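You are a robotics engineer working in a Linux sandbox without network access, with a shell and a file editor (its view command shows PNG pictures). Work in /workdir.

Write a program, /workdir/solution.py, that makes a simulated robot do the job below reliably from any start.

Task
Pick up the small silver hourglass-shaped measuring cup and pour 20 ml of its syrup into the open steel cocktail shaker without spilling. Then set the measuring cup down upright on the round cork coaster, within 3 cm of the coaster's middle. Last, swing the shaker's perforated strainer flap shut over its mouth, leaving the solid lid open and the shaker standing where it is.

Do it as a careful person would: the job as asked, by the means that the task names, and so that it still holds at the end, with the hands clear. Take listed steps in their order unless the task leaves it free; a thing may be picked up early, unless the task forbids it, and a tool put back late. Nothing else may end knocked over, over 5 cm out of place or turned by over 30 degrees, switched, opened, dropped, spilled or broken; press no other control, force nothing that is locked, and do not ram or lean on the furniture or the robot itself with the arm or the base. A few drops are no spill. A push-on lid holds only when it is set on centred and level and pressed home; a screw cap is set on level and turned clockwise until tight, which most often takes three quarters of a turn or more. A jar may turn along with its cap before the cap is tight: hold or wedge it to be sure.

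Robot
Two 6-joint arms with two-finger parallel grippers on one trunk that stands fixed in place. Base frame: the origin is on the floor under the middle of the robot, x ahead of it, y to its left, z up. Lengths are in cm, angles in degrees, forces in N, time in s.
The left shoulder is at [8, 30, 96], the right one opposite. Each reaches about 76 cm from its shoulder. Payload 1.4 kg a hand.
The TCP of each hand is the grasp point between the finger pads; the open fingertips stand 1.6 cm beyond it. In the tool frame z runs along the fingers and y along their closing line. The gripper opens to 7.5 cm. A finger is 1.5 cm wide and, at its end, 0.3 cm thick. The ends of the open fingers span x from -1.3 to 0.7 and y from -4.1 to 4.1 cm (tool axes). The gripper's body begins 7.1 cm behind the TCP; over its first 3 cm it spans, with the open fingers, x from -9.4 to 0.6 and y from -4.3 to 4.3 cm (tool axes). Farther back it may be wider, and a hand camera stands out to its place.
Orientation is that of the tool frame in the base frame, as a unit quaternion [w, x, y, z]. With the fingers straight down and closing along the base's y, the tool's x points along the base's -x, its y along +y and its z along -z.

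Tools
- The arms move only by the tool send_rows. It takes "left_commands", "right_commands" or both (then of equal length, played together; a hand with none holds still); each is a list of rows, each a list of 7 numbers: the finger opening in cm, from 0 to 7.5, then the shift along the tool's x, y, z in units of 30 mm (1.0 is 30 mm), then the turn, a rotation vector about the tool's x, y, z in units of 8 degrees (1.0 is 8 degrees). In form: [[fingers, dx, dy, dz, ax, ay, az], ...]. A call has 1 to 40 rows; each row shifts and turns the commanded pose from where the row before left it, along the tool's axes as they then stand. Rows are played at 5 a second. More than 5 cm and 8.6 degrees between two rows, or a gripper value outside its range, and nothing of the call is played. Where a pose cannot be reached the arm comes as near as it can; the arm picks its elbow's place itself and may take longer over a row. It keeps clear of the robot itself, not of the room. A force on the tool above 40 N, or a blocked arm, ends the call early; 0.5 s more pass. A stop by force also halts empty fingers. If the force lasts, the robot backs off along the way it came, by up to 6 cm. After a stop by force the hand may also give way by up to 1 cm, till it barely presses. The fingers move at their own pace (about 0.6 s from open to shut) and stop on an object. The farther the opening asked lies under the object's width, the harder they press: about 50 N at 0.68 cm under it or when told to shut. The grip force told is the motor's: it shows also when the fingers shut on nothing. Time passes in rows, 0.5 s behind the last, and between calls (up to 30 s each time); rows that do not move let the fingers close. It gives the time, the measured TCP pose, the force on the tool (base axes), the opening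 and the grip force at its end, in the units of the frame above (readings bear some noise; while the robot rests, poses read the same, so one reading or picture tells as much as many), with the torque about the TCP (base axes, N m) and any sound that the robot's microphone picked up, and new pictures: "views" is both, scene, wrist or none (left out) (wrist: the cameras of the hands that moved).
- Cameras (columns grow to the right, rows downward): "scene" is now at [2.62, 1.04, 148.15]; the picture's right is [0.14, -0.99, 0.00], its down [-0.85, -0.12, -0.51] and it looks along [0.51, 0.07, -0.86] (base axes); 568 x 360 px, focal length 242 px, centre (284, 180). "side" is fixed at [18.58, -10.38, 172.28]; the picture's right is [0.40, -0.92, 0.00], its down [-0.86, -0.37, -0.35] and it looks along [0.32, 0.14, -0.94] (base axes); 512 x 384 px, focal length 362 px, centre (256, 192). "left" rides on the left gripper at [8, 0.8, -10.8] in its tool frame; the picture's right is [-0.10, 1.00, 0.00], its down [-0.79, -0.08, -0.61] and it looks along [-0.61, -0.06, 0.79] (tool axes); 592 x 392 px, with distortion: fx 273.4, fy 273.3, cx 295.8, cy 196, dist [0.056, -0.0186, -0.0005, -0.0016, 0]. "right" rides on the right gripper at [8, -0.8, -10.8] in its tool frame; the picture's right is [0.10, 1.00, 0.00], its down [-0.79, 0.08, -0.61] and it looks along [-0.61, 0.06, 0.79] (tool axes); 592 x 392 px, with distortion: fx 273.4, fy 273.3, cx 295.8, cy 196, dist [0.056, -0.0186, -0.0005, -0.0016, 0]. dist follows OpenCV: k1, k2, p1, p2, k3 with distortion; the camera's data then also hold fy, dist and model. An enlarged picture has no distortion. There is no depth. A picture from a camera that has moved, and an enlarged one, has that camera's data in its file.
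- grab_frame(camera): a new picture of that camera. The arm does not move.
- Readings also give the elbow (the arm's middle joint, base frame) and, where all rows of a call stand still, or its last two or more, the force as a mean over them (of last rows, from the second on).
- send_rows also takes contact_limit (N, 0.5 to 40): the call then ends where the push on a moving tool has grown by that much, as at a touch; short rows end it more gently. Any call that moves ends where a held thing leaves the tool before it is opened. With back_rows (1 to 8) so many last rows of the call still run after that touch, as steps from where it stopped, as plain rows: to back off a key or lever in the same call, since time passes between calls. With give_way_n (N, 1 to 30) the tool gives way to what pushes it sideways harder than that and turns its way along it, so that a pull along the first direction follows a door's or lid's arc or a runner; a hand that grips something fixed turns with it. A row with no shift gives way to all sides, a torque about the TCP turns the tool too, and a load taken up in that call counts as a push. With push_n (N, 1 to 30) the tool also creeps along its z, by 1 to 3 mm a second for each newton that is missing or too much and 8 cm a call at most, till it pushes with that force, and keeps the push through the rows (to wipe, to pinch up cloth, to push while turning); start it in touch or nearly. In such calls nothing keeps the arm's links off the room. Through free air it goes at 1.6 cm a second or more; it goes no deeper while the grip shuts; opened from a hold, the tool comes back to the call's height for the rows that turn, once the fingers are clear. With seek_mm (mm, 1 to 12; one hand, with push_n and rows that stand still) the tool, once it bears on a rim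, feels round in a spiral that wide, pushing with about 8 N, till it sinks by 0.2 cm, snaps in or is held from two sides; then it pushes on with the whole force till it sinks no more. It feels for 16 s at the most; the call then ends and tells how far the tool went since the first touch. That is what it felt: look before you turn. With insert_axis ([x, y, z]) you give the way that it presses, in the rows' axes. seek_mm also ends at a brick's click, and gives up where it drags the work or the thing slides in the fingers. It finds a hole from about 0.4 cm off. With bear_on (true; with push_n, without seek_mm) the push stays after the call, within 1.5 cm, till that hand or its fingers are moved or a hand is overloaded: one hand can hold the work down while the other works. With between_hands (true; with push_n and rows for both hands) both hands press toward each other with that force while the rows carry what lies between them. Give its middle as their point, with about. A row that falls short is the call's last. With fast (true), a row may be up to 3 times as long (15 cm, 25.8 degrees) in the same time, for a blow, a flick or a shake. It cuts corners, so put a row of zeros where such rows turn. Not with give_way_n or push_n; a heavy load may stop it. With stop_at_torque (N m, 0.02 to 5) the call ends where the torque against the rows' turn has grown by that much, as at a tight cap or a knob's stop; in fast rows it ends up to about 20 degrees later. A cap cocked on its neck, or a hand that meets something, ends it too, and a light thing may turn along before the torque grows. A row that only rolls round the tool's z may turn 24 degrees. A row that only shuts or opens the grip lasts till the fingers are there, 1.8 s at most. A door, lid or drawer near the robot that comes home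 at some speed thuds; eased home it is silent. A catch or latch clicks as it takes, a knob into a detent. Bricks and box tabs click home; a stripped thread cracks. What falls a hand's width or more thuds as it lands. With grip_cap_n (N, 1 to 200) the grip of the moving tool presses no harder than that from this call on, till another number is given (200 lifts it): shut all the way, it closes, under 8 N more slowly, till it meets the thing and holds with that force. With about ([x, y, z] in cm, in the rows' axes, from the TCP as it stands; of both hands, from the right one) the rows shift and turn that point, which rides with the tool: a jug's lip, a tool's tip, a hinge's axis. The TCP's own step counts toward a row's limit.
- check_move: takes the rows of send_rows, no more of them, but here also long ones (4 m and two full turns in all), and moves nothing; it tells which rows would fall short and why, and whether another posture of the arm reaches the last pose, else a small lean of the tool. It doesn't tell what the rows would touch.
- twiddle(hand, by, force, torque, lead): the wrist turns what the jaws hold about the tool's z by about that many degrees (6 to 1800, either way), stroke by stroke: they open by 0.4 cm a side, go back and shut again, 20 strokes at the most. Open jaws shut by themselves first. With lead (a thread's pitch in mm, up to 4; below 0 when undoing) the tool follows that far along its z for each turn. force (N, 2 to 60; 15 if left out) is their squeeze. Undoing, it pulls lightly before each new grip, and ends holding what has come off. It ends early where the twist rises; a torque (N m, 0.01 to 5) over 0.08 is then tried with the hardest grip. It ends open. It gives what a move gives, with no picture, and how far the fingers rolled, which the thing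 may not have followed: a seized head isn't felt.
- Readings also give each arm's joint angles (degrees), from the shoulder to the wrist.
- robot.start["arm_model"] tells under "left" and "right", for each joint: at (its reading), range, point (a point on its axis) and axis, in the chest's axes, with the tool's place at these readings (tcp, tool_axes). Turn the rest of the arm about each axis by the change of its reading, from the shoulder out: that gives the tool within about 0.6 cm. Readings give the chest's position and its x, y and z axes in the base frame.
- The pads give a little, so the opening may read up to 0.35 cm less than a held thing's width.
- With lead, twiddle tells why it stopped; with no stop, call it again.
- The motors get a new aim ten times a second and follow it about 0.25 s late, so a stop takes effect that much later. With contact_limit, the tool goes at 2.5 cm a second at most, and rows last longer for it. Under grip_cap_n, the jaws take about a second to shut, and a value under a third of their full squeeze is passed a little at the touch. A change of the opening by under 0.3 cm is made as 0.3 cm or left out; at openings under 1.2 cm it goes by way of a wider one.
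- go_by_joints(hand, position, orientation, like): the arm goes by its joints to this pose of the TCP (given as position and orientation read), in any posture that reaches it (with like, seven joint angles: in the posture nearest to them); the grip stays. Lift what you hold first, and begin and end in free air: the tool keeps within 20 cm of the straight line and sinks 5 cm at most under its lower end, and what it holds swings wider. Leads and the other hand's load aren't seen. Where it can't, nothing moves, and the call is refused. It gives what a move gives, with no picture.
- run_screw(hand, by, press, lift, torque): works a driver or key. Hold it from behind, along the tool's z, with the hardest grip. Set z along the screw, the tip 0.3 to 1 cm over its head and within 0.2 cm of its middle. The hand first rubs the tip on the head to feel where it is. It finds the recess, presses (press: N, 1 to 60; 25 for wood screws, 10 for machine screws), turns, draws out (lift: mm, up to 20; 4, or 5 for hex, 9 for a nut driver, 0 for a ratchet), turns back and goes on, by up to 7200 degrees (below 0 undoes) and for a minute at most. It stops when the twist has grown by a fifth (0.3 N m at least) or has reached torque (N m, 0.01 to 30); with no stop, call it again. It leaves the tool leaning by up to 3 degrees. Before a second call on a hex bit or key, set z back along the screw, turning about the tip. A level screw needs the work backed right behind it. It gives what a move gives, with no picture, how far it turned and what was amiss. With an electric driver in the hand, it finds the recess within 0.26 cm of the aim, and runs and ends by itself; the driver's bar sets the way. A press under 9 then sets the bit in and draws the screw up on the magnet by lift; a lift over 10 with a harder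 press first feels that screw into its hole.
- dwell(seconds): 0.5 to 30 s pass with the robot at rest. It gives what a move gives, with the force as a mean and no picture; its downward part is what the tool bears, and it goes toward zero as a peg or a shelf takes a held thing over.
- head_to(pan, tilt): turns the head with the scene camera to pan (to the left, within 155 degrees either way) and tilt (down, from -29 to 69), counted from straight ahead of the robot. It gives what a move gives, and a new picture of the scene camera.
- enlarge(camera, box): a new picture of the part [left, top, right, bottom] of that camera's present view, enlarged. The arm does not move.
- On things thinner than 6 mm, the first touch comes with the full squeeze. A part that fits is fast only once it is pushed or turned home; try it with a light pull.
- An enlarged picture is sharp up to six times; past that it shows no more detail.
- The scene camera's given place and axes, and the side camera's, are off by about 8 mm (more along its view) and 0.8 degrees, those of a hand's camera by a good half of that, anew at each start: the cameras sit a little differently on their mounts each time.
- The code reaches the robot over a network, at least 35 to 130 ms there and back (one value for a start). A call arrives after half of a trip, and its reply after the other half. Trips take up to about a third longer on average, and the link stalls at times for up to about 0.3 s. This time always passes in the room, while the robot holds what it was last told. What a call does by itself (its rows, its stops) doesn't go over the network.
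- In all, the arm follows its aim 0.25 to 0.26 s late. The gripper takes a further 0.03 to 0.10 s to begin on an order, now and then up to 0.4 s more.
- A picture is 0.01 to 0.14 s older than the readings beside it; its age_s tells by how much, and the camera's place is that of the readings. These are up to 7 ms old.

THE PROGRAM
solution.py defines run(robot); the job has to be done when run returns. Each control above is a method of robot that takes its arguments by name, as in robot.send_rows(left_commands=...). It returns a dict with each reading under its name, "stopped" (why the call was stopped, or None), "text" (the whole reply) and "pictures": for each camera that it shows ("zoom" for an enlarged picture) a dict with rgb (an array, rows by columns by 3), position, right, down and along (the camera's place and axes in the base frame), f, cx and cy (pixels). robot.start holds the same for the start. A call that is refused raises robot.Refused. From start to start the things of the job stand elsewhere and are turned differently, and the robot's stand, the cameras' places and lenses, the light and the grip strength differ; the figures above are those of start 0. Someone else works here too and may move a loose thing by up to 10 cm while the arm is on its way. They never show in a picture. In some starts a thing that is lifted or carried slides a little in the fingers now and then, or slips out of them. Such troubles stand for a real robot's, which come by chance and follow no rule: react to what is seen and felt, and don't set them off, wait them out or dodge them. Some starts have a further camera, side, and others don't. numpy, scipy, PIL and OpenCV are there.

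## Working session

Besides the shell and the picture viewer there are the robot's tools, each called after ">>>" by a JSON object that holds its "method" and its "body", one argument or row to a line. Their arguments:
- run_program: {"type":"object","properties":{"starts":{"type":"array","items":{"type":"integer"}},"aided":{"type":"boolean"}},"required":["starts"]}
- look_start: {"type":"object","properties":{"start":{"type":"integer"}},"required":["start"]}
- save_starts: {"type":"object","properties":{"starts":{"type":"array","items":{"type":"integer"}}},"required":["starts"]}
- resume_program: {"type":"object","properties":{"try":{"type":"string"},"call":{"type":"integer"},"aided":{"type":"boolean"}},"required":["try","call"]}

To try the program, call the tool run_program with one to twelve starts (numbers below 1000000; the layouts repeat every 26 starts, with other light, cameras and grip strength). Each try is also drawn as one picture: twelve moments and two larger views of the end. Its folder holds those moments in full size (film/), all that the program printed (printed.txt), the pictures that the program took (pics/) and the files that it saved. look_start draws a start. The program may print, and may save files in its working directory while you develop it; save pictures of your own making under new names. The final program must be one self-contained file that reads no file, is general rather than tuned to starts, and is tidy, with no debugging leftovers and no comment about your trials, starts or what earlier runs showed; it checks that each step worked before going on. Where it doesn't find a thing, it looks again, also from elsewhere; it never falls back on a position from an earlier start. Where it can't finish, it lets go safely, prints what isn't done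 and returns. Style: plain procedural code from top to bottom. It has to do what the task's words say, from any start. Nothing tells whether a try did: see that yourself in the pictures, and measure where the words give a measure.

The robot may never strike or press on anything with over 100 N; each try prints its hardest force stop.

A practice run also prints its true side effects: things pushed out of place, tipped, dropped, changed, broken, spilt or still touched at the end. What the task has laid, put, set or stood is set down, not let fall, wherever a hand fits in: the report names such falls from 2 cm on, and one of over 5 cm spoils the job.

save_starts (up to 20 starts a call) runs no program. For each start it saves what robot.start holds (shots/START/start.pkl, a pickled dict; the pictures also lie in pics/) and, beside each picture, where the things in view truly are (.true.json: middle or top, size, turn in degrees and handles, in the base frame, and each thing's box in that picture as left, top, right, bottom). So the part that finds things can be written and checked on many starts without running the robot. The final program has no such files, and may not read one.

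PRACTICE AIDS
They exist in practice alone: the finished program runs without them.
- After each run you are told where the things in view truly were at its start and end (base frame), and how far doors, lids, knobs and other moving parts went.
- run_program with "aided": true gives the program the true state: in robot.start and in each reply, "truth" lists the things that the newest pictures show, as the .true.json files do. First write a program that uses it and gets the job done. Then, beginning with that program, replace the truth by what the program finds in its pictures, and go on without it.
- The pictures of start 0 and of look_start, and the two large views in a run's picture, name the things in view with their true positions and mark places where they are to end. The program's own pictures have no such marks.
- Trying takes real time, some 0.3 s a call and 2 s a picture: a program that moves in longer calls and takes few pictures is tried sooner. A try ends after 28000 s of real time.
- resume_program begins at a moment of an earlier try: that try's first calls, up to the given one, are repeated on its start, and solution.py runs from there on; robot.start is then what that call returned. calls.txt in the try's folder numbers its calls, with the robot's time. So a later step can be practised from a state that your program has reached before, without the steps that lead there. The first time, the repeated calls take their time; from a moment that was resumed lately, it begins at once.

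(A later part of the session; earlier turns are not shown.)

```bash
cd /workdir && cmp solution.py solution_060.py && echo same && wc -l solution.py && ls && cat runs/062_start865787/printed.txt | head -50
```

```text
same
1770 solution.py
__pycache__
build.sh
cal_ref.txt
dbg.py
dev.py
e.py
e10.py
e11.py
e12.py
e13.py
e14.py
e15.py
e16.py
e17.py
e9.py
ecommon.py
ed.py
em.pkl
exp_common.py
final.sh
finals.pkl
fresh.py
fs.txt
layouts.py
lev.pkl
lib0.py
log.py
lv.py
mk.sh
mont.py
o1.txt
o2.txt
o3.txt
o4.txt
parts
parts_v1
parts_v10
parts_v11
parts_v12
parts_v13
parts_v2
parts_v3
parts_v4
parts_v5
parts_v6
parts_v7
parts_v8
parts_v9
pics
plan_test.py
pt2.py
q1.pkl
q2.pkl
replay.py
replay2.py
runs
scenes.pkl
shaker.json
shfit.py
shots
sights.pkl
sm.py
solution.py
solution_030.py
solution_033.py
solution_037.py
solution_038.py
solution_039.py
solution_040.py
solution_046.py
solution_053.py
solution_058.py
solution_060.py
start0
summ.py
t1.py
t10.py
t100.py
t101.py
t102.py
t103.py
t104.py
t105.py
t106.py
t107.py
t108.py
t109.py
t11.py
t110.py
t111.py
t12.py
t120.py
t121.py
t122.py
t123.py
t124.py
t125.py
t126.py
t127.py
t13.py
t14.py
t15.py
t16.py
t17.py
t18.py
t19.py
t2.py
t20.py
t21.py
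t22.py
t23.py
t24.py
t25.py
t26.py
t27.py
t28.py
t29.py
t3.py
t30-r.py
t30.py
t31.py
t32.py
t33.py
t34.py
t35.py
t36.py
t37.py
t38.py
t39.py
t4.py
t40.py
t41.py
t42.py
t43.py
t44.py
t45.py
t46.py
t47.py
t48.py
t49.py
t5.py
t50.py
t51.py
t52.py
t53.py
t54.py
t55.py
t56.py
t57.py
t58.py
t59.py
t6.py
t60.py
t61.py
t62.py
t63.py
t64.py
t65.py
t66.py
t67.py
t68.py
t69.py
t7.py
t70.py
t71.py
t72.py
t73.py
t74.py
t75.py
t76.py
t77.py
t78.py
t79.py
t8.py
t80.py
t81.py
t82.py
t83.py
t84.py
t85.py
t86.py
t87.py
t88.py
t89.py
t90.py
t91.py
t92.py
t93.py
t94.py
t95.py
t96.py
t97.py
t98.py
t99.py
tab.py
unused.py
v
vis.py
x1.py
x10.py
x11.py
x12.py
x13.py
x2.py
x3.py
x4.py
x5.py
x6.py
x7.py
x8.py
x9.py
xg.py
Poured 20.3 ml of 24.9 ml.
Trouble: the hand found nothing to bear on
Done.
```

```bash
cd /workdir && cat parts/70_job.py
```

```text
# ---------------------------------------------------------------- the steps of the job


def progress(arm, path):
    """Which of a path's poses the hand has come to."""
    return np.argmin([np.linalg.norm(pose[0] - arm["pose"][0]) for pose in path])


def travel(robot, arm, scene, goal, least=-0.1):
    """Go to a pose by a clear way. If the arm is stopped, its way back is the last stretch that it came."""
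    rating, route, path = plan_route(arm, scene, goal)
    LOG("route", rating, len(route), goal)
    if rating < least:
        raise Trouble(f"the {arm['hand']} hand has no clear way")
    arm["lead"], arm["way_back"] = ORIGIN, []
    try:
        move(robot, arm, route, step=3.0 if arm["cup"] is None else 2.0)
    except Trouble:
        arm["way_back"] = path[:progress(arm, path)][::-1][:4]
        raise
    if arm["adrift"]:
        regain_aim(robot, arm)


def park(robot, arm, scene):
    goal = parked(arm["hand"])
    if np.linalg.norm(arm["pose"][0] - goal[0]) > 3:
        travel(robot, arm, scene, goal, -0.25)


def find_things(robot, arms, scene):
    """Find the things with the head's camera and, where that fails, from the parked hands. The glass may be lacking."""
    found = look_over(robot, scene, THINGS)
    missing = {name for name in THINGS if name not in (scene if name == "glass" else found)}
    for take in [partial(head_picture, robot, scene)] + [partial(hand_picture, robot, arm) for arm in arms.values()]:
        if missing:
            afresh = {key: value for key, value in scene.items() if key not in missing}
            missing -= set(survey(take, afresh, [name for name in THINGS if name in missing]))
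            scene.update(afresh)
    if missing - {"glass"}:
        raise Trouble(f"can't find the {' or the '.join(missing)}")


def undisturbed(robot, arm, scene, names):
    """Check that nobody has moved the things. Gives the names of those that the head's camera sees."""
    found = look_over(robot, dict(scene), names, arm)
    for name, distance in found.items():
        if distance > MOVED:
            raise Trouble(f"the {name} has been moved")
    return found


def confirm(robot, arm, scene, name):
    """On arriving before a thing: see that all stands as planned, and take its exact place from the hand."""
    seen_from_above = name in undisturbed(robot, arm, scene, standing(scene))
    if not (sight(robot, arm, scene, name, 4.0) or seen_from_above and sight(robot, arm, scene, name, 7.0)):
        raise Trouble(f"the hand's camera doesn't find the {name}")


def watch_shaker(robot, arm, scene):
    """Close to the shaker: take its place from the hand. If the head sees it unmoved, the hand may be farther off, or blind to it."""
    seen_from_above = undisturbed(robot, arm, scene, ["shaker"])
    if not sight(robot, arm, scene, "shaker", 2.0):
        if seen_from_above:
            sight(robot, arm, scene, "shaker", 4.0)
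        elif should_show(arm, scene, "shaker"):
            raise Trouble("the shaker has gone from before the hand")


def pick_up(robot, arm, scene, way, yaw):
    def at_cup(*offset):
        return beside(scene["cup"], wanted_grip(way), yaw, *offset)

    set_fingers(robot, arm, 7.5)
    travel(robot, arm, scene, at_cup(*STAND_OFF[-1]))
    confirm(robot, arm, scene, "cup")
    for k in 1, 0:
        arm["way_back"] = [at_cup(*offset) for offset in STAND_OFF[k:]]
        go_to(robot, arm, at_cup(*STAND_OFF[k]), within=0.35, angle=1.5)
        if not sight(robot, arm, scene, "cup", 1.5):
            raise Trouble("the cup has gone from before the fingers")
    go_to(robot, arm, at_cup(), 0.8, within=0.2, angle=1.2)
    set_fingers(robot, arm, 0.0, 8, grip_cap_n=GRIP_FORCE)
    if abs(arm["width"] - way[2]) > 0.65:
        set_fingers(robot, arm, 7.5)
        raise Trouble("the fingers haven't closed on the cup as they should")
    lifted, cup = at_cup(0, LIFTS[0]), scene.pop("cup")
    arm.update(cup=compose(inverse(arm["pose"]), cup), way=way, held_width=arm["width"], lean=cup[1][:, 2] @ turn(yaw * UP),
               most_lean=7, way_back=[])
    go_to(robot, arm, lifted, 0.8, within=0.4, angle=1.5)
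    check_grip(robot, arm)


def upright(arm, place, yaw):
    """The pose of a cup that stands at a place, in the terms of this hand's readings."""
    return place, leaning_to(turn(yaw * UP) @ arm["lean"])


def standing_grip(arm):
    """The grip on the cup. If it has swung in the fingers, it may lean a little to keep the hand's camera up."""
    grip = grip_of(arm["cup"])
    short = np.clip(arm["way"][1] - 3 - (angle_between(grip[1][:, 2], UP) - 90), 0, arm["most_lean"])
    return compose((np.zeros(3), turn(short * LEFT)), grip)


def holding_over(arm, place, yaw, lift):
    return beside(upright(arm, place, yaw), standing_grip(arm), yaw, 0, lift)


def centre_over_coaster(robot, arm, scene, yaw):
    """Bring the held cup over the coaster's middle as the hand sees it. Gives the place below it: the bare top if no cork shows."""
    for _ in range(3):
        last = scene["coaster"][0]
        pic = masked(hand_picture(robot, arm, round_about("coaster", last, 4)), arm["pose"], in_the_way(arm))
        place, match = fit_cork(pic, last)
        LOG("cork", place - last, match, pic, coaster_outline, (place, np.eye(3)))
        if match < 0.6:
            return last - COASTER_HEIGHT * UP
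        if np.linalg.norm(place - last) > 4.5:
            scene["coaster"] = shifted(scene["coaster"], (place - last) * [1, 1, 0])
            raise Trouble("the coaster has been moved")
        shift_scene(scene, place - last)
        go_to(robot, arm, holding_over(arm, place, yaw, HOVER), within=0.4)
        if np.linalg.norm(place - last) < 1.5:
            break
    return place


def set_down(robot, arm, scene, place, yaw):
    """Lower the cup, which is held over a place, till it stands; let go and draw back."""
    go_to(robot, arm, holding_over(arm, place, yaw, HOVER), within=0.4)
    if np.linalg.norm(place - scene["coaster"][0]) < COASTER_RADIUS:
        place = centre_over_coaster(robot, arm, scene, yaw)
    press_down(robot, arm, holding_over(arm, place, yaw, 0)[0][2])
    scene["cup"], grip = upright(arm, compose(arm["pose"], arm["cup"])[0], yaw), standing_grip(arm)
    arm.update(cup=None, way_back=[beside(scene["cup"], grip, yaw, *offset) for offset in STAND_OFF])
    set_fingers(robot, arm, 7.5)
    back_out(robot, arm)
    park(robot, arm, scene)


def back_out(robot, arm):
    """Take the way back. If the arm is stopped on it, the poses that still lie ahead remain its way back."""
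    way_back, arm["way_back"] = arm["way_back"], []
    try:
        if way_back:
            move(robot, arm, way_back, 1.2, 4.0)
    except Trouble:
        arm["way_back"] = way_back[progress(arm, way_back) + 1:]
        raise


def shift_cup(robot, arms, scene, goal):
    """Move the standing cup to another place. Held by its rim, it goes low over the top, so that it can't fall far."""
    plans = {hand: plan_carry(hand, scene, scene["cup"][0], goal) for hand in SIDE}
    hand = min(plans, key=lambda hand: plans[hand][0])
    (cost, stops), arm, offset = plans[hand], arms[hand], scene["offset"]
    LOG("carry", hand, cost, len(stops), max(stop[1] for stop in stops), stops[0][2], stops[-1][2])
    if cost > 40:
        raise Trouble("there is no clear way for the cup")
    pick_up(robot, arm, scene, RIM, stops[0][2])
    for k, (place, lift, yaw) in enumerate(stops[1:], 2):
        place = place + scene["offset"] - offset
        go_to(robot, arm, holding_over(arm, place, yaw, lift), 1.0, within=0.6, angle=2.0)
        check_grip(robot, arm)
        if grip_of(arm["cup"])[0][2] > RIM[0][2] + 1.5 and k < len(stops):
            raise Trouble("the cup slides in the fingers")
        if k % 3 == (len(stops) - 2) % 3:
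            undisturbed(robot, arm, scene, standing(scene))
    set_down(robot, arm, scene, place, yaw)
    find_things(robot, arms, scene)


def cup_content(robot, scene, most):
    """The syrup in the standing cup, in ml and no more than given, as the head's camera sees it; None if it doesn't show."""
    volumes, cup = [], scene["cup"]
    for _ in range(3):
        pic = head_picture(robot, scene, round_about("cup", cup[0]))
        cup, quality = locate(pic, cup_outline, cup, 0.5, 0.5, [0.5, 0.5, 0.01])
        level, strength = syrup_level(pic, cup, np.interp(most, VOLUMES, LEVELS))
        LOG("level", level, strength, quality, pic, cup_outline, cup)
        if quality > 0.4 and strength > 0.2:
            volumes.append(np.interp(level, LEVELS, VOLUMES))
    return np.median(volumes) if volumes else None


def tipped(arm, scene, plan, tilt):
    return pouring(scene["shaker"], grip_of(arm["cup"]), *plan[:3], tilt, np.interp(tilt, POUR_TILTS, plan[3]))


def tip_cup(robot, arm, scene, plan, now, stop, angle):
    """Tip the cup from one tilt to another, by an angle a row; then look at it and at the shaker."""
    arm["way_back"] = [tipped(arm, scene, plan, t) for t in np.linspace(now, 0, 6)]
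    move(robot, arm, [tipped(arm, scene, plan, t) for t in np.linspace(now, stop, 5)[1:]], 0.8, angle)
    check_grip(robot, arm)
    LOG("stream", stream_merit(grip_of(arm["cup"]), plan[1], stop))
    if stream_merit(grip_of(arm["cup"]), plan[1], stop) < -0.1:
        raise Trouble("the cup has slid so that the syrup would run onto a finger")
    watch_shaker(robot, arm, scene)


def line_up(robot, arm, scene):
    """Bring the cup to the shaker, tipped too little to pour. Gives a plan that still holds with the shaker as seen from there."""
    for _ in range(3):
        rating, plan = plan_pour(arm["hand"], scene, grip_of(arm["cup"]))
        LOG("pour", rating, np.hstack(plan))
        if rating < -0.15:
            break
        travel(robot, arm, scene, tipped(arm, scene, plan, 0))
        check_grip(robot, arm)
        if grip_of(arm["cup"])[0][0] < WAIST[0][0] - 1.6:
            raise Trouble("the cup slides toward the fingertips")
        tip_cup(robot, arm, scene, plan, 0, POUR_TILTS[1], 4.0)
        poses, hull = [tipped(arm, scene, plan, t) for t in POUR_TILTS[1:]], hand_points(WAIST[2], arm["cup"])
        LOG("holds", merit(arm["hand"], poses, scene, hull, POUR_GAPS, ("cup",)))
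        if merit(arm["hand"], poses, scene, hull, POUR_GAPS, ("cup",)).min() > np.clip(rating - 0.15, -0.15, 0.15):
            return plan
        back_out(robot, arm)
    raise Trouble("the shaker is out of reach")


def pour(robot, arm, scene, tilt):
    """Tip the cup over the shaker's mouth up to a tilt against the shaker's axis, as the first and fullest views give it."""
    def settle(now, **exactness):
        uprights.append(scene["shaker"][1][:, 2])
        scene["shaker"] = stood_along(scene["shaker"], np.mean(uprights[:3], 0))
        goal = tipped(arm, scene, plan, now)
        go_to(robot, arm, goal, **exactness)
        LOG("tilt", now, angle_between(compose(arm["pose"], arm["cup"])[1][:, 2], scene["shaker"][1][:, 2]), arm["pose"][0] - goal[0])
        if np.linalg.norm((arm["pose"][0] - goal[0])[:2]) > 1.0:
            raise Trouble("the hand doesn't get over the shaker's mouth")

    plan = plan_pour(arm["hand"], scene, grip_of(arm["cup"]))[1]
    target = placed(scene["shaker"], shaker_outline(np.array([0, 0, 50.0]))[0][::6])
    travel(robot, arm, scene, plan_view(arm, scene, target, [0], tipped(arm, scene, plan, 0)))
    check_grip(robot, arm)
    confirm(robot, arm, scene, "shaker")
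    uprights = [scene["shaker"][1][:, 2]]
    plan = line_up(robot, arm, scene)
    settle(POUR_TILTS[1], within=0.5, angle=1.5)
    for now, stop, angle in (POUR_TILTS[1], 40, 1.5), (40, tilt - 8, 1.5), (tilt - 8, tilt - 1.5, 1.2):
        tip_cup(robot, arm, scene, plan, now, stop, angle)
        settle(stop, within=0.5, angle=1.5)
    settle(tilt, within=0.6, angle=0.7)
    play(robot, arm, [arm["aim"]] * 20)
    check_grip(robot, arm)
    LOG("tilt", tilt, angle_between(compose(arm["pose"], arm["cup"])[1][:, 2], scene["shaker"][1][:, 2]))
    arm["way_back"] = [tipped(arm, scene, plan, t) for t in np.linspace(tilt, 0, 8)[1:]]


def read_opening(robot, scene):
    """Measure the strainer's angle with the head's camera."""
    pic = head_picture(robot, scene, ball(scene["shaker"][0] + 2 * UP, 10))
    shaker, _ = locate(pic, outline_of(scene, "shaker"), scene["shaker"], 1.0, 1.0, [1, 1, 2])
    angle, score = strainer_angle(pic, shaker)
    LOG("opening", angle, score, pic, lambda eye: shaker_outline(eye, angle), shaker)
    if score < 0.15:
        raise Trouble("the strainer doesn't show")
    scene["opening"] = angle


def push_strainer(robot, arms, scene):
    """One stroke of the shut fingers that swings the strainer toward the mouth. It thuds as it comes home, else it is pressed harder."""
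    plans = {hand: plan_push(hand, scene) for hand in SIDE}
    hand = min(plans, key=lambda hand: plans[hand][0])
    arm = arms[hand]
    set_fingers(robot, arm, 0.0, 6)
    target = placed(scene["shaker"], shaker_outline(np.array([0, 0, 50.0]), scene["opening"])[0][::6])
    travel(robot, arm, scene, plan_view(arm, scene, target, [0, 10, 20], plans[hand][1][0]))
    confirm(robot, arm, scene, "shaker")
    cost, poses, end = plan_push(hand, scene)
    LOG("push", hand, cost, end, *DBG)
    if cost > 25:
        raise Trouble("the strainer is out of reach")
    poses = [plan_clearing(hand, scene, poses[0]), *poses, plan_clearing(hand, dict(scene, opening=end), poses[-1])]
    stroke = [compose(inverse(scene["shaker"]), pose) for pose in poses]
    travel(robot, arm, scene, poses[0])
    trim(robot, arm, poses[0], 0.4)
    watch_shaker(robot, arm, scene)
    poses, arm["thud"] = [compose(scene["shaker"], pose) for pose in stroke], False
    for k, opening in enumerate([scene["opening"], *np.linspace(scene["opening"], end, len(poses) - 4)], 1):
        arm["way_back"] = poses[:k][::-1]
        go_to(robot, arm, poses[k], 0.8, within=0.35, angle=2.0)
        scene["opening"] = opening
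    if end == 0:
        press_down(robot, arm, poses[-3][0][2], 1.2)
        if not arm["thud"]:
            press_down(robot, arm, poses[-3][0][2], 2.5)
    arm["way_back"] = []
    move(robot, arm, poses[-2:], step=0.8)
    park(robot, arm, scene)


def stand_at_edge(robot, arm, scene):
    """Leave the cup, which is held by its waist, near the worktop's edge; it leans no more than it must for that."""
    def rating():
        return stand_ratings(arm["hand"], scene, place, standing_grip(arm))[YAWS == yaw]

    for most_lean in 7, 11, 15:
        arm["most_lean"] = most_lean
        options = [(cost + cost_of(plan_route(arm, scene, holding_over(arm, *spot, 7))[0]), *spot)
                   for cost, *spot in edge_spots(arm["hand"], scene, standing_grip(arm), scene["coaster"][0])[:8]]
        if any(option[0] < 10 for option in options):
            break
    place, yaw = best_spot(options)
    planned = rating()
    travel(robot, arm, scene, holding_over(arm, place, yaw, 7))
    check_grip(robot, arm)
    if rating() < min(planned, 0) - 0.1:
        raise Trouble("the cup has swung in the fingers")
    undisturbed(robot, arm, scene, standing(scene))
    set_down(robot, arm, scene, place, yaw)


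def stand_nearby(robot, arm, scene):
    """Leave the cup, which is held by its rim, as near as may be, at a place from which it can be taken again."""
    def cost(place):
        carrying = between(holding_over(arm, here, yaw, lift), holding_over(arm, place, yaw, LIFTS[0]), 2.0, 9.0)
        taking = [beside((place, np.eye(3)), wanted_grip(RIM), yaw, *offset) for offset in ((0, 0), *STAND_OFF)]
        rating = min(merit(arm["hand"], poses, scene, hand_points(7.5, cup), (1.2, 5.0), ("cup", "top")).min()
                     for poses, cup in ((carrying, arm["cup"]), (taking, None)))
        return 3 * cost_of(rating) + 0.25 * np.linalg.norm(place - here) + 2 * (not in_the_open(scene, place))

    yaw, foot = azimuth_of(arm["pose"][1][:, 2]), compose(arm["pose"], arm["cup"])[0]
    here = np.r_[foot[:2], scene["top"][0][2]]
    lift = max(LIFTS[0], foot[2] - here[2])
    spots = here + grid(span(12, 2), span(12, 2), [0.0])
    on_top = (np.abs(placed(inverse(scene["top"]), spots)[:, :2]) < np.subtract(TOP_HALF, 4)).all(1)
    place = min([*spots[on_top & off_coaster(scene, spots)], scene["coaster"][0]], key=cost)
    LOG("nearby", here, place, cost(place))
    if np.linalg.norm(place - here) > 1:
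        go_to(robot, arm, holding_over(arm, here, yaw, lift), 0.8, within=0.6)
        move(robot, arm, [holding_over(arm, place, yaw, lift)], 1.0)
    set_down(robot, arm, scene, place, yaw)


def take_by_waist(robot, arms, scene):
    """Pick the cup up with a hand that can pour from it, after moving it near the worktop's edge if need be."""
    grip = wanted_grip(WAIST)
    hand = max(SIDE, key=lambda hand: min(plan_pour(hand, scene, grip)[0], 0.45) + 0.01 * SIDE[hand])
    if plan_stand(hand, scene, scene["cup"][0], grip)[0] < 0.2:
        shift_cup(robot, arms, scene, best_spot(edge_spots(hand, scene, grip, scene["cup"][0]))[0])
    rating, yaw = plan_stand(hand, scene, scene["cup"][0], grip)
    LOG("waist", hand, rating, yaw)
    if rating < -0.1:
        raise Trouble("the cup's waist is out of reach")
    pick_up(robot, arms[hand], scene, WAIST, yaw)
    return arms[hand]


def pour_dose(robot, arms, scene, job):
    """Pour till the cup has lost the dose. Each further pour tips it farther, by what is still missing.

    Where the syrup doesn't show, the cup is moved for another look: into the open or, after a pour, onto the coaster.
    """
    for _ in range(4):
        content = cup_content(robot, scene, job["full"] - DOSE + 7 if "aim" in job else VOLUMES[-1])
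        LOG("content", content, job)
        if content is None:
            if "aim" not in job:
                shift_cup(robot, arms, scene, best_spot(edge_spots("left", scene, wanted_grip(WAIST), scene["cup"][0]))[0])
            elif off_centre(scene) > COASTER_RADIUS:
                shift_cup(robot, arms, scene, scene["coaster"][0])
            else:
                return
            continue
        if "full" not in job and content < DOSE - 2:
            raise Trouble("the cup holds too little syrup")
        keep = max(job.get("full", content) - DOSE, 0)
        if content < keep + 1.1:
            job["poured"] = job["full"] - content
            print(f"Poured {job['poured']:.1f} ml of {job['full']:.1f} ml.")
            return
        arm = take_by_waist(robot, arms, scene)
        job.setdefault("full", content)
        aim = job["aim"] - 0.8 * (content - keep) if "aim" in job else keep
        pour(robot, arm, scene, np.interp(aim, KEPT, KEPT_TILTS))
        job["aim"] = aim
        back_out(robot, arm)
        stand_at_edge(robot, arm, scene)
        find_things(robot, arms, scene)
    raise Trouble("the dose isn't reached")


def off_centre(scene):
    return np.linalg.norm((scene["cup"][0] - scene["coaster"][0])[:2])


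def leave_cup(robot, arms, scene, job):
    for _ in range(3):
        if off_centre(scene) > job.get("leeway", 2.0):
            shift_cup(robot, arms, scene, scene["coaster"][0])
    if off_centre(scene) > job.setdefault("leeway", 2.6):
        raise Trouble("the cup stands off the coaster's middle")


def shut_strainer(robot, arms, scene, job):
    read_opening(robot, scene)
    for _ in range(3):
        if scene["opening"] > 3:
            push_strainer(robot, arms, scene)
            read_opening(robot, scene)
    if scene["opening"] > 3:
        raise Trouble("the strainer still stands open")


def check_cup(robot, arms, scene, job):
    look_over(robot, scene, ["coaster", "cup"])
    if off_centre(scene) > job["leeway"]:
        raise Trouble("the cup no longer stands in the coaster's middle")


def recover(robot, arms, scene):
    """After a trouble: back out of any tight place, stand the cup on the worktop, clear the view and forget the hands' sightings."""
    for hand, arm in arms.items():
        scene["mishaps"].append((hand, arm["pose"]))
        if arm["cup"] is not None and robot.dwell(seconds=1.0)[hand + "_gripper_width"] < LOST_WIDTH:
            arm.update(cup=None, way_back=arm["way_back"] or [shifted(arm["pose"], 6 * UP)])
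        back_out(robot, arm)
        if arm["cup"] is not None:
            look_over(robot, scene, standing(scene), arm)
            (stand_at_edge if arm["way"] == WAIST else stand_nearby)(robot, arm, scene)
        park(robot, arm, scene)
    shift_scene(scene, np.r_[-scene["offset"][:2], TOP_HEIGHT - scene["top"][0][2]])


def get_bearings(robot, arms):
    """Clear the view, find the worktop and the things on it, and set the arms' readings right by them."""
    for hand, arm in arms.items():
        move(robot, arm, [parked(hand)], step=3.0)
    scene = find_top(robot)
    look_over(robot, scene, THINGS)
    for arm in arms.values():
        calibrate(robot, arm, scene)
    find_things(robot, arms, scene)
    return scene


def run(robot):
    """After a trouble the steps go on from the pouring or, once that is done, from the coaster."""
    arms = {hand: new_arm(robot, hand) for hand in SIDE}
    steps = [(pour_dose, "pouring 20 ml"), (leave_cup, "setting the cup on the coaster"), (shut_strainer, "shutting the strainer"),
             (check_cup, "seeing that the cup is still on the coaster")]
    scene, job, step = None, {}, 0
    for attempts_left in range(23, -1, -1):
        try:
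            if scene is not None:
                recover(robot, arms, scene)
            if attempts_left < 2:
                break
            if scene is None:
                scene = get_bearings(robot, arms)
            else:
                find_things(robot, arms, scene)
            for step in range(min(step, 1), len(steps)):
                steps[step][0](robot, arms, scene, job)
            step = len(steps)
            break
        except (Trouble, robot.Refused) as trouble:
            print(f"Trouble: {trouble}")
            LOG("TROUBLE", trouble)
    dose_is_off = abs(job.get("poured", 0) - DOSE) > 2.5
    undone = [text for k, (_, text) in enumerate(steps) if k >= step or k == 0 and dose_is_off]
    print("Not done or not confirmed: " + ", ".join(undone) if undone else "Done.")
```

```bash
cd /workdir && cat parts/30_arm.py parts/60_plan.py
```

```text
# ---------------------------------------------------------------- moving


def read_pose(reply, hand):
    w, x, y, z = reply[hand + "_orientation"]
    return np.array(reply[hand + "_position"], float), Rotation.from_quat([x, y, z, w]).as_matrix()


def new_arm(robot, hand):
    """What is known of an arm. Its camera's true seat is taken from where the fingers show."""
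    pose = read_pose(robot.start, hand)
    view = moved_camera(robot.start["pictures"][hand], inverse(pose))
    seat, quality = locate(dict(view), finger_outline(hand), ORIGIN, 1.6, 3.0, [0.3] * 3)
    return {"hand": hand, "aim": pose, "read": pose, "pose": pose, "lead": ORIGIN, "joint_errors": np.zeros(6),
            "opening": 7.5, "width": 7.5, "cup": None, "way_back": [], "adrift": False, "thud": False,
            "view": view, "seat": inverse(seat) if quality > 0.45 else ORIGIN}


def joint_motions(hand, pose):
    """How the tool shifts and turns at a pose, for one degree of each joint."""
    wrist, knuckle, *_, elbow = posture(hand, pose[0][None], pose[1][None])[1][0]
    out, z = unit((wrist - shoulder_of(hand)) * [1, 1, 0]), pose[1][:, 2]
    left = np.cross(UP, out)
    axes = np.array([UP, left, left, left, unit(np.cross(left, z)), z])
    points = np.array([shoulder_of(hand), shoulder_of(hand) + 2 * out, elbow, knuckle, wrist, wrist])
    return np.vstack([np.radians(np.cross(axes, pose[0] - points)).T, axes.T])


def true_pose(arm, reading):
    error = joint_motions(arm["hand"], reading) @ arm["joint_errors"]
    return reading[0] + error[:3], turn(error[3:]) @ reading[1]


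def reading_for(arm, pose):
    """What the arm reads when its tool is truly at a pose."""
    reading = pose
    for _ in range(3):
        error = joint_motions(arm["hand"], reading) @ arm["joint_errors"]
        reading = pose[0] - error[:3], turn(-error[3:]) @ pose[1]
    return reading


def rows_along(start, poses, opening):
    rows = []
    for pose in poses:
        shift, twist = (pose[0] - start[0]) @ start[1], turn_between(start[1], pose[1])
        rows.append([float(v) for v in (opening, *(shift / 3), *(twist / 8))])
        start = pose
    return rows


def play(robot, arm, poses, **options):
    """Go through poses, one a row, and check that the arm got there."""
    hand = arm["hand"]
    for first in range(0, len(poses), 40):
        aim = poses[first:first + 40][-1]
        readings = [reading_for(arm, pose) for pose in poses[first:first + 40]]
        rows = rows_along(reading_for(arm, arm["aim"]), readings, arm["opening"])
        reply = robot.send_rows(**{hand + "_commands": rows}, **options)
        arm.update(aim=aim, read=read_pose(reply, hand), width=reply[hand + "_gripper_width"], joints=reply[hand + "_joint angles"])
        arm.update(pose=true_pose(arm, arm["read"]), thud=arm["thud"] or "heard: thud" in reply["text"])
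        LOG("rows", hand, len(rows), reply, arm)
        stop, miss = reply["stopped"] or "", np.linalg.norm(arm["pose"][0] - aim[0])
        if stop or "out of reach" in reply["text"]:
            arm.update(aim=arm["pose"], lead=ORIGIN, adrift=True)
        stuck_by_friction = "blocked;" in stop and miss < 2.5 and np.linalg.norm(reply[hand + "_contact_force"]) < 8
        if stop and not stuck_by_friction or miss > 4.5 or np.linalg.norm(turn_between(arm["pose"][1], aim[1])) > 9:
            raise Trouble(f"the {hand} arm didn't get through: {stop or 'it fell short'}")


def regain_aim(robot, arm):
    """After a stop or a pose out of reach, the arm's aim is known only roughly. In free air, set it anew."""
    hand, (position, axes) = arm["hand"], reading_for(arm, arm["aim"])
    x, y, z, w = Rotation.from_matrix(axes).as_quat().tolist()
    arm["adrift"] = False
    robot.go_by_joints(hand=hand, position=position.tolist(), orientation=[w, x, y, z], like=arm["joints"])
    play(robot, arm, [arm["aim"]])


def move(robot, arm, waypoints, step=2.0, angle=6.0, rest=1):
    """Go on straight lines through waypoints, with a gentle start and stop. The aim leads as last trimmed."""
    poses = [arm["aim"]]
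    for p, R in waypoints:
        poses += between(poses[-1], (p + arm["lead"][0], arm["lead"][1] @ R), step / 4, angle / 4)
    marks, last = [0], len(poses) - 1
    while marks[-1] < last:
        marks.append(marks[-1] + min(4, len(marks), (last - marks[-1] + 2) // 2, last - marks[-1]))
    play(robot, arm, [poses[k] for k in marks[1:]] + poses[-1:] * rest)


def trim(robot, arm, goal, within=0.25, angle=1.0):
    """Let the aim lead by as much as the soft joints leave the hand short of its goal."""
    for _ in range(4):
        miss, twist = goal[0] - arm["pose"][0], goal[1] @ turn_between(arm["pose"][1], goal[1])
        if np.linalg.norm(miss) < within and np.linalg.norm(twist) < angle:
            return
        lead = arm["lead"][0] + 0.8 * miss, turn_between(np.eye(3), arm["lead"][1]) + 0.8 * twist
        arm["lead"] = np.clip(lead[0], -1.8, 1.8), turn(np.clip(lead[1], -3, 3))
        move(robot, arm, [goal])


def go_to(robot, arm, goal, step=1.2, **exactness):
    move(robot, arm, [goal], step)
    trim(robot, arm, goal, **exactness)


def press_down(robot, arm, height, behind=0.55):
    """Sink in small steps till the hand stays so far behind its aim; that should be with the TCP near this height."""
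    heights = [arm["pose"][0][2]]
    while heights[-1] > height - 2.0:
        play(robot, arm, [shifted(arm["aim"], -0.3 * UP)] * 2)
        heights.append(arm["pose"][0][2])
        lag = heights[-1] - arm["aim"][0][2]
        if len(heights) > 3 and heights[-4] - heights[-1] < 0.3 and lag > max(behind, 1.5 * (heights[-1] > height + 0.7)):
            LOG("pressed", np.array(heights) - height)
            return play(robot, arm, [shifted(arm["aim"], 0.7 * lag * UP)] * 2)
    raise Trouble("the hand found nothing to bear on")


def set_fingers(robot, arm, opening, rows=4, **options):
    if opening != arm["opening"]:
        arm["opening"] = opening
        play(robot, arm, [arm["aim"]] * rows, **options)


# ---------------------------------------------------------------- planning


def wanted_grip(way):
    """The tool's pose in the cup's frame."""
    return np.array(way[0]), tool_axes(0, way[1])


def grip_of(cup):
    """The tool's pose in the cup's frame, from the cup's pose in the tool frame."""
    grip = inverse(cup)
    return compose((np.zeros(3), turn(-azimuth_of(grip[1][:, 2]) * UP)), grip)


def beside(foot, grip, yaw, back=0.0, up=0.0):
    """The tool's pose at a standing cup, drawn back and raised. To ease the wrist, it pitches down as it draws back."""
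    return compose(foot, compose((np.zeros(3), turn(yaw * UP)), (grip[0] + [-back, 0, up], turn(back * LEFT) @ grip[1])))


def stand_ratings(hand, scene, place, grip):
    """The merit of taking or leaving the cup at a place, for each of the YAWS."""
    poses = [beside((place, np.eye(3)), grip, yaw, *offset) for yaw in YAWS for offset in ((0, 0), *STAND_OFF, (0, 7))]
    rating = merit(hand, poses, scene, hand_points(7.5), (1.2, 5.0), ("cup", "top")).reshape(len(YAWS), -1).min(1)
    return 0.9 * rating + 0.1 * np.convolve(np.maximum(rating, -1), np.ones(5) / 5, "same")


def plan_stand(hand, scene, place, grip):
    """The merit and the yaw of the best way to take or leave the cup at a place."""
    rating = stand_ratings(hand, scene, place, grip)
    return rating.max(), YAWS[rating.argmax()]


def top_spots(scene):
    """Rows and columns of places on the worktop."""
    rows, columns = span(TOP_HALF[0] - 5, 3.5), span(TOP_HALF[1] - 5, 3.5)
    return placed(scene["top"], grid(rows, columns, [0.0])).reshape(len(rows), len(columns), 3)


def off_coaster(scene, spots):
    return np.linalg.norm(spots - scene["coaster"][0], axis=-1) > COASTER_RADIUS + 4


def in_the_open(scene, spots):
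    """Which places on the worktop are away from the things and in the head's view."""
    to_head = unit(scene["view"]["position"] - spots)
    sightlines = np.array([spots + height * UP + distance * to_head for height, distance in grid([2, 8], np.arange(0, 30, 2))])
    shown = outside_things(sightlines, scene, ("top", "cup")).min(0) > 1.8
    return shown & (outside_things(spots + 3 * UP, scene, ("top", "cup")) > 5)


def nearest(spots, place):
    return np.unravel_index(np.linalg.norm(spots - place, axis=-1).argmin(), spots.shape[:-1])


def carry_costs(hand, scene, place):
    """The cost of carrying the cup by its rim to or from a place, for each of the top's spots, the LIFTS and the YAWS."""
    spots, grip = top_spots(scene), wanted_grip(RIM)
    turned = [beside(ORIGIN, grip, yaw, 0, lift) for lift in LIFTS for yaw in YAWS]
    poses = [shifted(pose, spot) for spot in spots.reshape(-1, 3) for pose in turned]
    rating = merit(hand, poses, scene, hand_points(RIM[2], inverse(grip)), (1.5, 6.0), ("cup", "top"))
    toll = cost_of(rating).reshape(*spots.shape[:2], len(LIFTS), len(YAWS)) + 0.4 * np.arange(len(LIFTS))[:, None] ** 0.5
    total = np.full(toll.shape, np.inf)
    total[nearest(spots, place)][0] = 3 * cost_of(stand_ratings(hand, scene, place, grip))
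    for _ in range(30):
        total = np.minimum(total, toll + grey_erosion(total, structure=-CARRY_EFFORT.reshape(3, 3, 3, 3), mode="nearest"))
    return total


def plan_carry(hand, scene, start, goal):
    """The cost and the stops, as (place, lift, yaw), of the best way to carry the cup by its rim, low over the top."""
    spots, total = top_spots(scene), carry_costs(hand, scene, goal)
    costs = total[nearest(spots, start)][0] + 3 * cost_of(stand_ratings(hand, scene, start, wanted_grip(RIM)))
    states = [(*nearest(spots, start), 0, costs.argmin())]
    while True:
        nearby = np.clip(states[-1] + CARRY_STEPS, 0, np.array(total.shape) - 1)
        onward = total[tuple(nearby.T)] + CARRY_EFFORT
        if onward.min() >= total[states[-1]]:
            break
        states.append(tuple(nearby[onward.argmin()]))
    stops = [(spots[state[:2]], LIFTS[state[2]], YAWS[state[3]]) for state in states]
    return costs.min(), [(start, *stops[0][1:]), *stops[1:-1], (goal, *stops[-1][1:])]


def edge_spots(hand, scene, grip, place):
    """Costs, spots and yaws, the best first, for a hand to take or leave the cup by its waist, on its way from or to a place.

    Far spots cost more, since the head doesn't see deep into the cup there.
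    """
    spots = top_spots(scene)
    carrying, options = {other: carry_costs(other, scene, place)[:, :, 0] for other in SIDE}, []
    for index in map(tuple, np.argwhere(off_coaster(scene, spots) & in_the_open(scene, spots))):
        rating, yaw = plan_stand(hand, scene, spots[index], grip)
        if rating > -0.1:
            onward = [carrying[other][index] + 3 * cost_of(stand_ratings(other, scene, spots[index], wanted_grip(RIM))) for other in SIDE]
            slant = angle_between(scene["view"]["position"] - spots[index], UP)
            options.append((12 * cost_of(rating) + np.min(onward) + 0.8 * max(slant - 36, 0), spots[index], yaw))
    return sorted(options, key=lambda option: option[0])


def best_spot(options):
    if not options:
        raise Trouble("there is no room for the cup near the worktop's edge")
    LOG("edge", *min(options, key=lambda option: option[0]))
    return min(options, key=lambda option: option[0])[1:]


def pouring(shaker, grip, yaw, side, short, tilt, height):
    """The tool's pose with the cup tipped toward one side of the hand, over the shaker's mouth or short of its middle.

    The syrup clings to the cup's wall, most of all at first, and so falls a little behind the lip.
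    """
    way = yaw + side
    R = turn(tilt * heading(way + 90)) @ turn(yaw * UP)
    ahead, short = np.interp(tilt, [40, 60], [0.7, 0.2]), short + np.interp(tilt, POUR_TILTS[:3], [2.0, 0.5, 0.0])
    lip = height * UP + ahead * heading(way) - short * heading(yaw)
    foot = lip - R @ (CUP_R[-1] * heading(side) + CUP_HEIGHT * UP)
    return compose((shaker[0], leaning_to(shaker[1][:, 2])), compose((foot, R), grip))


def stream_merit(grip, side, tilt=0.0):
    """Below 0 if the syrup would run onto a finger from this tilt on, up to 1 if it falls well clear."""
    lip, down = CUP_R[-1] * heading(side) + CUP_HEIGHT * UP, -UP @ turn(max(tilt, 26) * heading(side + 90))
    x, y, z = placed(inverse(grip), lip + np.arange(0, 10, 0.25)[:, None] * down).T
    thick, back = finger_shape(z)
    return min(outside_both(0.8 * (back - x), np.abs(y) - (WAIST[2] + 0.3 + thick) / 2).min() / 0.65, 1)


def plan_pour(hand, scene, grip):
    """The merit of the best way to pour, low and to the side, as (yaw, side, short, heights at POUR_TILTS)."""
    facing = azimuth_of(scene["shaker"][0] - shoulder_of(hand))
    options = grid(facing + span(60, 10), [-90, -80, -70, -60, -50, 50, 60, 70, 80, 90], [0, 1.0])
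    heights = np.arange(5.0, 18.1, 1.0)
    poses = [pouring(scene["shaker"], grip, *option, tilt, 0) for tilt in POUR_TILTS for option in options]
    poses = [shifted(pose, height * UP) for height in heights for pose in poses]
    rating = merit(hand, poses, scene, hand_points(WAIST[2], inverse(grip)), POUR_GAPS, ("cup",))
    rating = np.minimum(rating.reshape(len(heights), len(POUR_TILTS), -1), [stream_merit(grip, side) for side in options[:, 1]])
    rating[:, 1:] = np.minimum(rating[:, 1:], np.pad(rating, ((0, 1), (0, 0), (0, 0)), "edge")[1:, :-1])
    cost = cost_of(rating) + 0.02 * heights[:, None, None] * np.sign(POUR_TILTS - 1)[:, None]
    for t in range(len(POUR_TILTS) - 2, -1, -1):
        cost[:, t] += minimum_filter(cost[:, t + 1], (3, 1), mode="nearest")
    total = cost[:, 0] + 0.006 * np.abs(np.abs(options[:, 1]) - 90) + 0.25 * options[:, 2]
    h, k = np.unravel_index(total.argmin(), total.shape)
    steps = [h]
    for t in range(1, len(POUR_TILTS)):
        steps.append(min(np.clip(steps[-1] + np.array([0, -1, 1]), 0, len(heights) - 1), key=lambda h: cost[h, t, k]))
    return min(rating[h, t, k] for t, h in enumerate(steps)), (*options[k], heights[steps])


def plan_view(arm, scene, target, pitches, near):
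    """A pose close to another, or pitched down from it, from which the hand's camera sees the target points well."""
    view = masked(moved_camera(arm["view"], arm["seat"]), ORIGIN, in_the_way(arm))
    rays = ray_of(view, grid([0.22, 0.5, 0.78], [0.17, 0.3, 0.45]) * size_of(view))
    spots = np.vstack([view["position"] + distance * rays for distance in (17, 21, 26, 32)])
    across = heading(azimuth_of(near[1][:, 2]) + 90)
    axes = [turn(yaw * UP) @ turn(pitch * across) @ near[1] for yaw in span(60, 15) for pitch in pitches]
    poses = [(target.mean(0) - R @ spot, R) for R in axes for spot in spots]
    seen = np.array([placed(inverse(pose), target) for pose in poses])
    shown = in_view(view, seen, 25).mean(1)
    away = [np.linalg.norm(p - near[0]) + np.linalg.norm(turn_between(R, near[1])) / 4 for p, R in poses]
    rating = merit(arm["hand"], poses, scene, hand_points(arm["width"], arm["cup"]), (2.0, 6.0))
    k = (np.minimum(rating, 0.5 + 0.3 * rating) + 2 * np.minimum(rating, 0) + 1.5 * shown - 0.012 * np.array(away)).argmax()
    if rating[k] < 0:
        raise Trouble("the hand finds no place to look from")
    return poses[k]


def plan_clearing(hand, scene, pose):
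    """A pose in free air, from which the shut fingers come straight to a pose near the shaker."""
    back = -pose[1][:, 2]
    ways = unit(grid([0, 0.5, 1], [0, 1], [-1, 0, 1])[3:] @ np.array([UP, back, unit(np.cross(UP, back))]))
    poses = [shifted(pose, way * distance) for way in ways for distance in (1.5, 3, 4.5, 6)]
    cost = cost_of(merit(hand, poses, scene, hand_points(0), (0.3, 3.5)))
    return poses[4 * cost.reshape(-1, 4).sum(1).argmin() + 3]


def best_route(arm, scene, routes):
    """The merit, the waypoints and the poses of the best of some ways from where the hand is. Tight ends are excused."""
    start = arm["pose"]
    paths = [sum((between(a, b, 2.0, 9.0) for a, b in zip([start] + route, route)), []) for route in routes]
    rating = merit(arm["hand"], [start] + sum(paths, []), scene, hand_points(arm["width"], arm["cup"]), (1.2, 5.5))
    parts = np.split(rating[1:], np.cumsum([len(path) for path in paths])[:-1])
    for part in parts:
        steps = np.arange(len(part))
        excuse = np.maximum(np.interp(steps, [2, 7], [-rating[0], 0]), np.interp(steps[::-1], [2, 7], [-part[-1], 0]))
        part[:] = np.maximum(part, np.minimum(part + excuse, 0))
    k = np.argmax([3 * part.min() - 0.1 * (1 - part).sum() - 0.02 * len(part) for part in parts])
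    return parts[k].min(), routes[k], paths[k]


def plan_route(arm, scene, goal):
    """The best way to a goal: straight, over the things or past the robot's chest. A poor one is bent till it is better."""
    start, hand, chance = arm["pose"], arm["hand"], np.random.default_rng(len(scene["mishaps"]))

    def aside(pose, height, back):
        return shifted(pose, max(height - pose[0][2], 0) * UP - back * heading(azimuth_of(pose[0] - shoulder_of(hand))))

    def bent(pose):
        twist = chance.normal(0, 8, 3) * (UP if arm["cup"] is not None else 1)
        return pose[0] + chance.normal(0, 3, 3), turn(twist) @ pose[1]

    routes = [[aside(start, height, first), aside(goal, height, second), goal]
              for height, first, second in grid([0, 88, 94, 100, 106], [0, 7, 14], [0, 7, 14])]
    halfway = start[1] @ turn(turn_between(start[1], goal[1]) / 2)
    for hub in grid([34, 42], SIDE[hand] * np.array([-10, 2, 14, 26]), [96, 103, 110]):
        routes.append([aside(start, start[0][2] + 4, 0), (hub, halfway), aside(goal, goal[0][2] + 4, 0), goal])
    rating, route, path = best_route(arm, scene, routes)
    for _ in range(5):
        if rating < 0:
            routes = [[bent(pose) if chance.random() < 0.6 else pose for pose in route[:-1]] + [goal] for _ in range(50)]
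            rating, route, path = best_route(arm, scene, [route] + routes)
    return rating, route, path


def pushing(shaker, R, spots, opening):
    """For shut fingers with axes R: the TCP places at which they touch the strainer from outside, at spots on it."""
    hinge, up, normal, axis = flap_frame(0, opening)
    origin, F = compose(shaker, (hinge, np.stack([up, axis, normal], 1)))
    tip = np.array([0.2, 0, 1.5])
    fingers = (finger_points(0, 0.4)[np.abs(finger_points(0, 0.4)[:, 2]) < 3.4] - tip) @ R.transpose(0, 2, 1) @ F
    u, s, w = np.moveaxis(fingers[:, None] + spots[:, None], -1, 0)
    on_tab = (np.abs(u - 8.2) < 1.3) & (np.abs(s) < 0.9)
    lift = np.where(on_tab, 0.25 - w, np.where(np.hypot(u - HINGE_RADIUS, s) < 3.2, -w, -9)).max(-1)
    return (origin + (spots + lift[..., None] * UP) @ F.T - (R @ tip)[:, None]).reshape(-1, 3), F[:, 2]


def push_costs(hand, scene, R, opening):
    """For each of the axes at each of the PUSH_SPOTS: the places and costs of touching the strainer, and of standing off it."""
    axes, now = np.repeat(R, len(PUSH_SPOTS), 0), dict(scene, opening=opening)
    touching, normal = pushing(scene["shaker"], R, PUSH_SPOTS * [1, 1, 0], opening)
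    hooking = axes[:, :, 2] @ normal
    slant = np.minimum((0.9 - hooking) / 0.7, (opening / 40 - 0.1 - hooking) / 0.5)
    places = touching, touching + 1.7 * unit(normal - np.maximum(hooking, 0)[:, None] * axes[:, :, 2])
    usable, costs = slant > -0.1, []
    for p in places:
        poses, rating = list(zip(p[usable], axes[usable])), np.full(len(p), -3.0)
        if poses:
            rating[usable] = np.minimum(merit(hand, poses, now, body_points(), (0.3, 2.8)),
                                        merit(hand, poses, now, finger_points(0), (0.3, 2.8), ("strainer", "tin")))
        usable = rating > -0.3
        costs.append(cost_of(np.minimum(rating, slant)) + np.tile(PUSH_SPOTS[:, 2], len(R)))
    return places, costs


def plan_push(hand, scene):
    """The cost and the poses of the best stroke toward shutting the strainer; the first and last stand off it.

    The hand may turn a little from stop to stop. The stroke ends early where starting afresh is easier than going on.
    """
    facing = azimuth_of(scene["shaker"][0] - shoulder_of(hand))
    ranges = facing + span(60, 10), [7, 11, 16, 22, 29, 37, 46, 56, 67], span(75, 25)
    R = np.array([tool_axes(*angles) for angles in grid(*ranges)])
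    shape = (*map(len, ranges), len(PUSH_SPOTS))
    stops = [push_costs(hand, scene, R, angle) for angle in np.linspace(scene["opening"], 0, int(scene["opening"] / 11) + 2)]
    touch, off = np.moveaxis(np.reshape([costs for _, costs in stops], (len(stops), 2, *shape)), 1, 0)
    changes = grid([-1, 0, 1], [-1, 0, 1], [-1, 0, 1], [0])
    effort = 0.05 * np.abs(changes).sum(1)
    going_on, ending = [np.full(shape, np.inf)], [touch[-1] + off[-1]]
    for k in range(len(stops) - 2, -1, -1):
        rest = np.minimum(going_on[0], ending[0])
        going_on.insert(0, touch[k] + grey_erosion(rest, structure=-effort.reshape(3, 3, 3, 1), mode="nearest"))
        ending.insert(0, touch[k] + off[k] + 1.0 + (off[k] + going_on[0]).min())
    total = off[0] + going_on[0]
    states = [np.unravel_index(total.argmin(), shape)]
    for k in range(1, len(stops)):
        nearby = np.clip(states[-1] + changes, 0, np.array(shape) - 1)
        states.append(tuple(nearby[(np.minimum(going_on[k], ending[k])[tuple(nearby.T)] + effort).argmin()]))
        if ending[k][states[-1]] < going_on[k][states[-1]]:
            break
    picks = [np.ravel_multi_index(state, shape) for state in states]
    visits = [(0, 1)] + [(k, 0) for k in range(len(picks))] + [(len(picks) - 1, 1)]
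    poses = [(stops[k][0][standing_off][picks[k]], R[picks[k] // len(PUSH_SPOTS)]) for k, standing_off in visits]
    global DBG; DBG=(np.array([-np.log(1e-9+stops[k][1][o][picks[k]]-PUSH_SPOTS[states[k][3],2])/5 for k,o in visits]),[''.join('%x'%x for x in s) for s in states])
    return total.min(), poses, scene["opening"] * (1 - (len(picks) - 1) / (len(stops) - 1))
```

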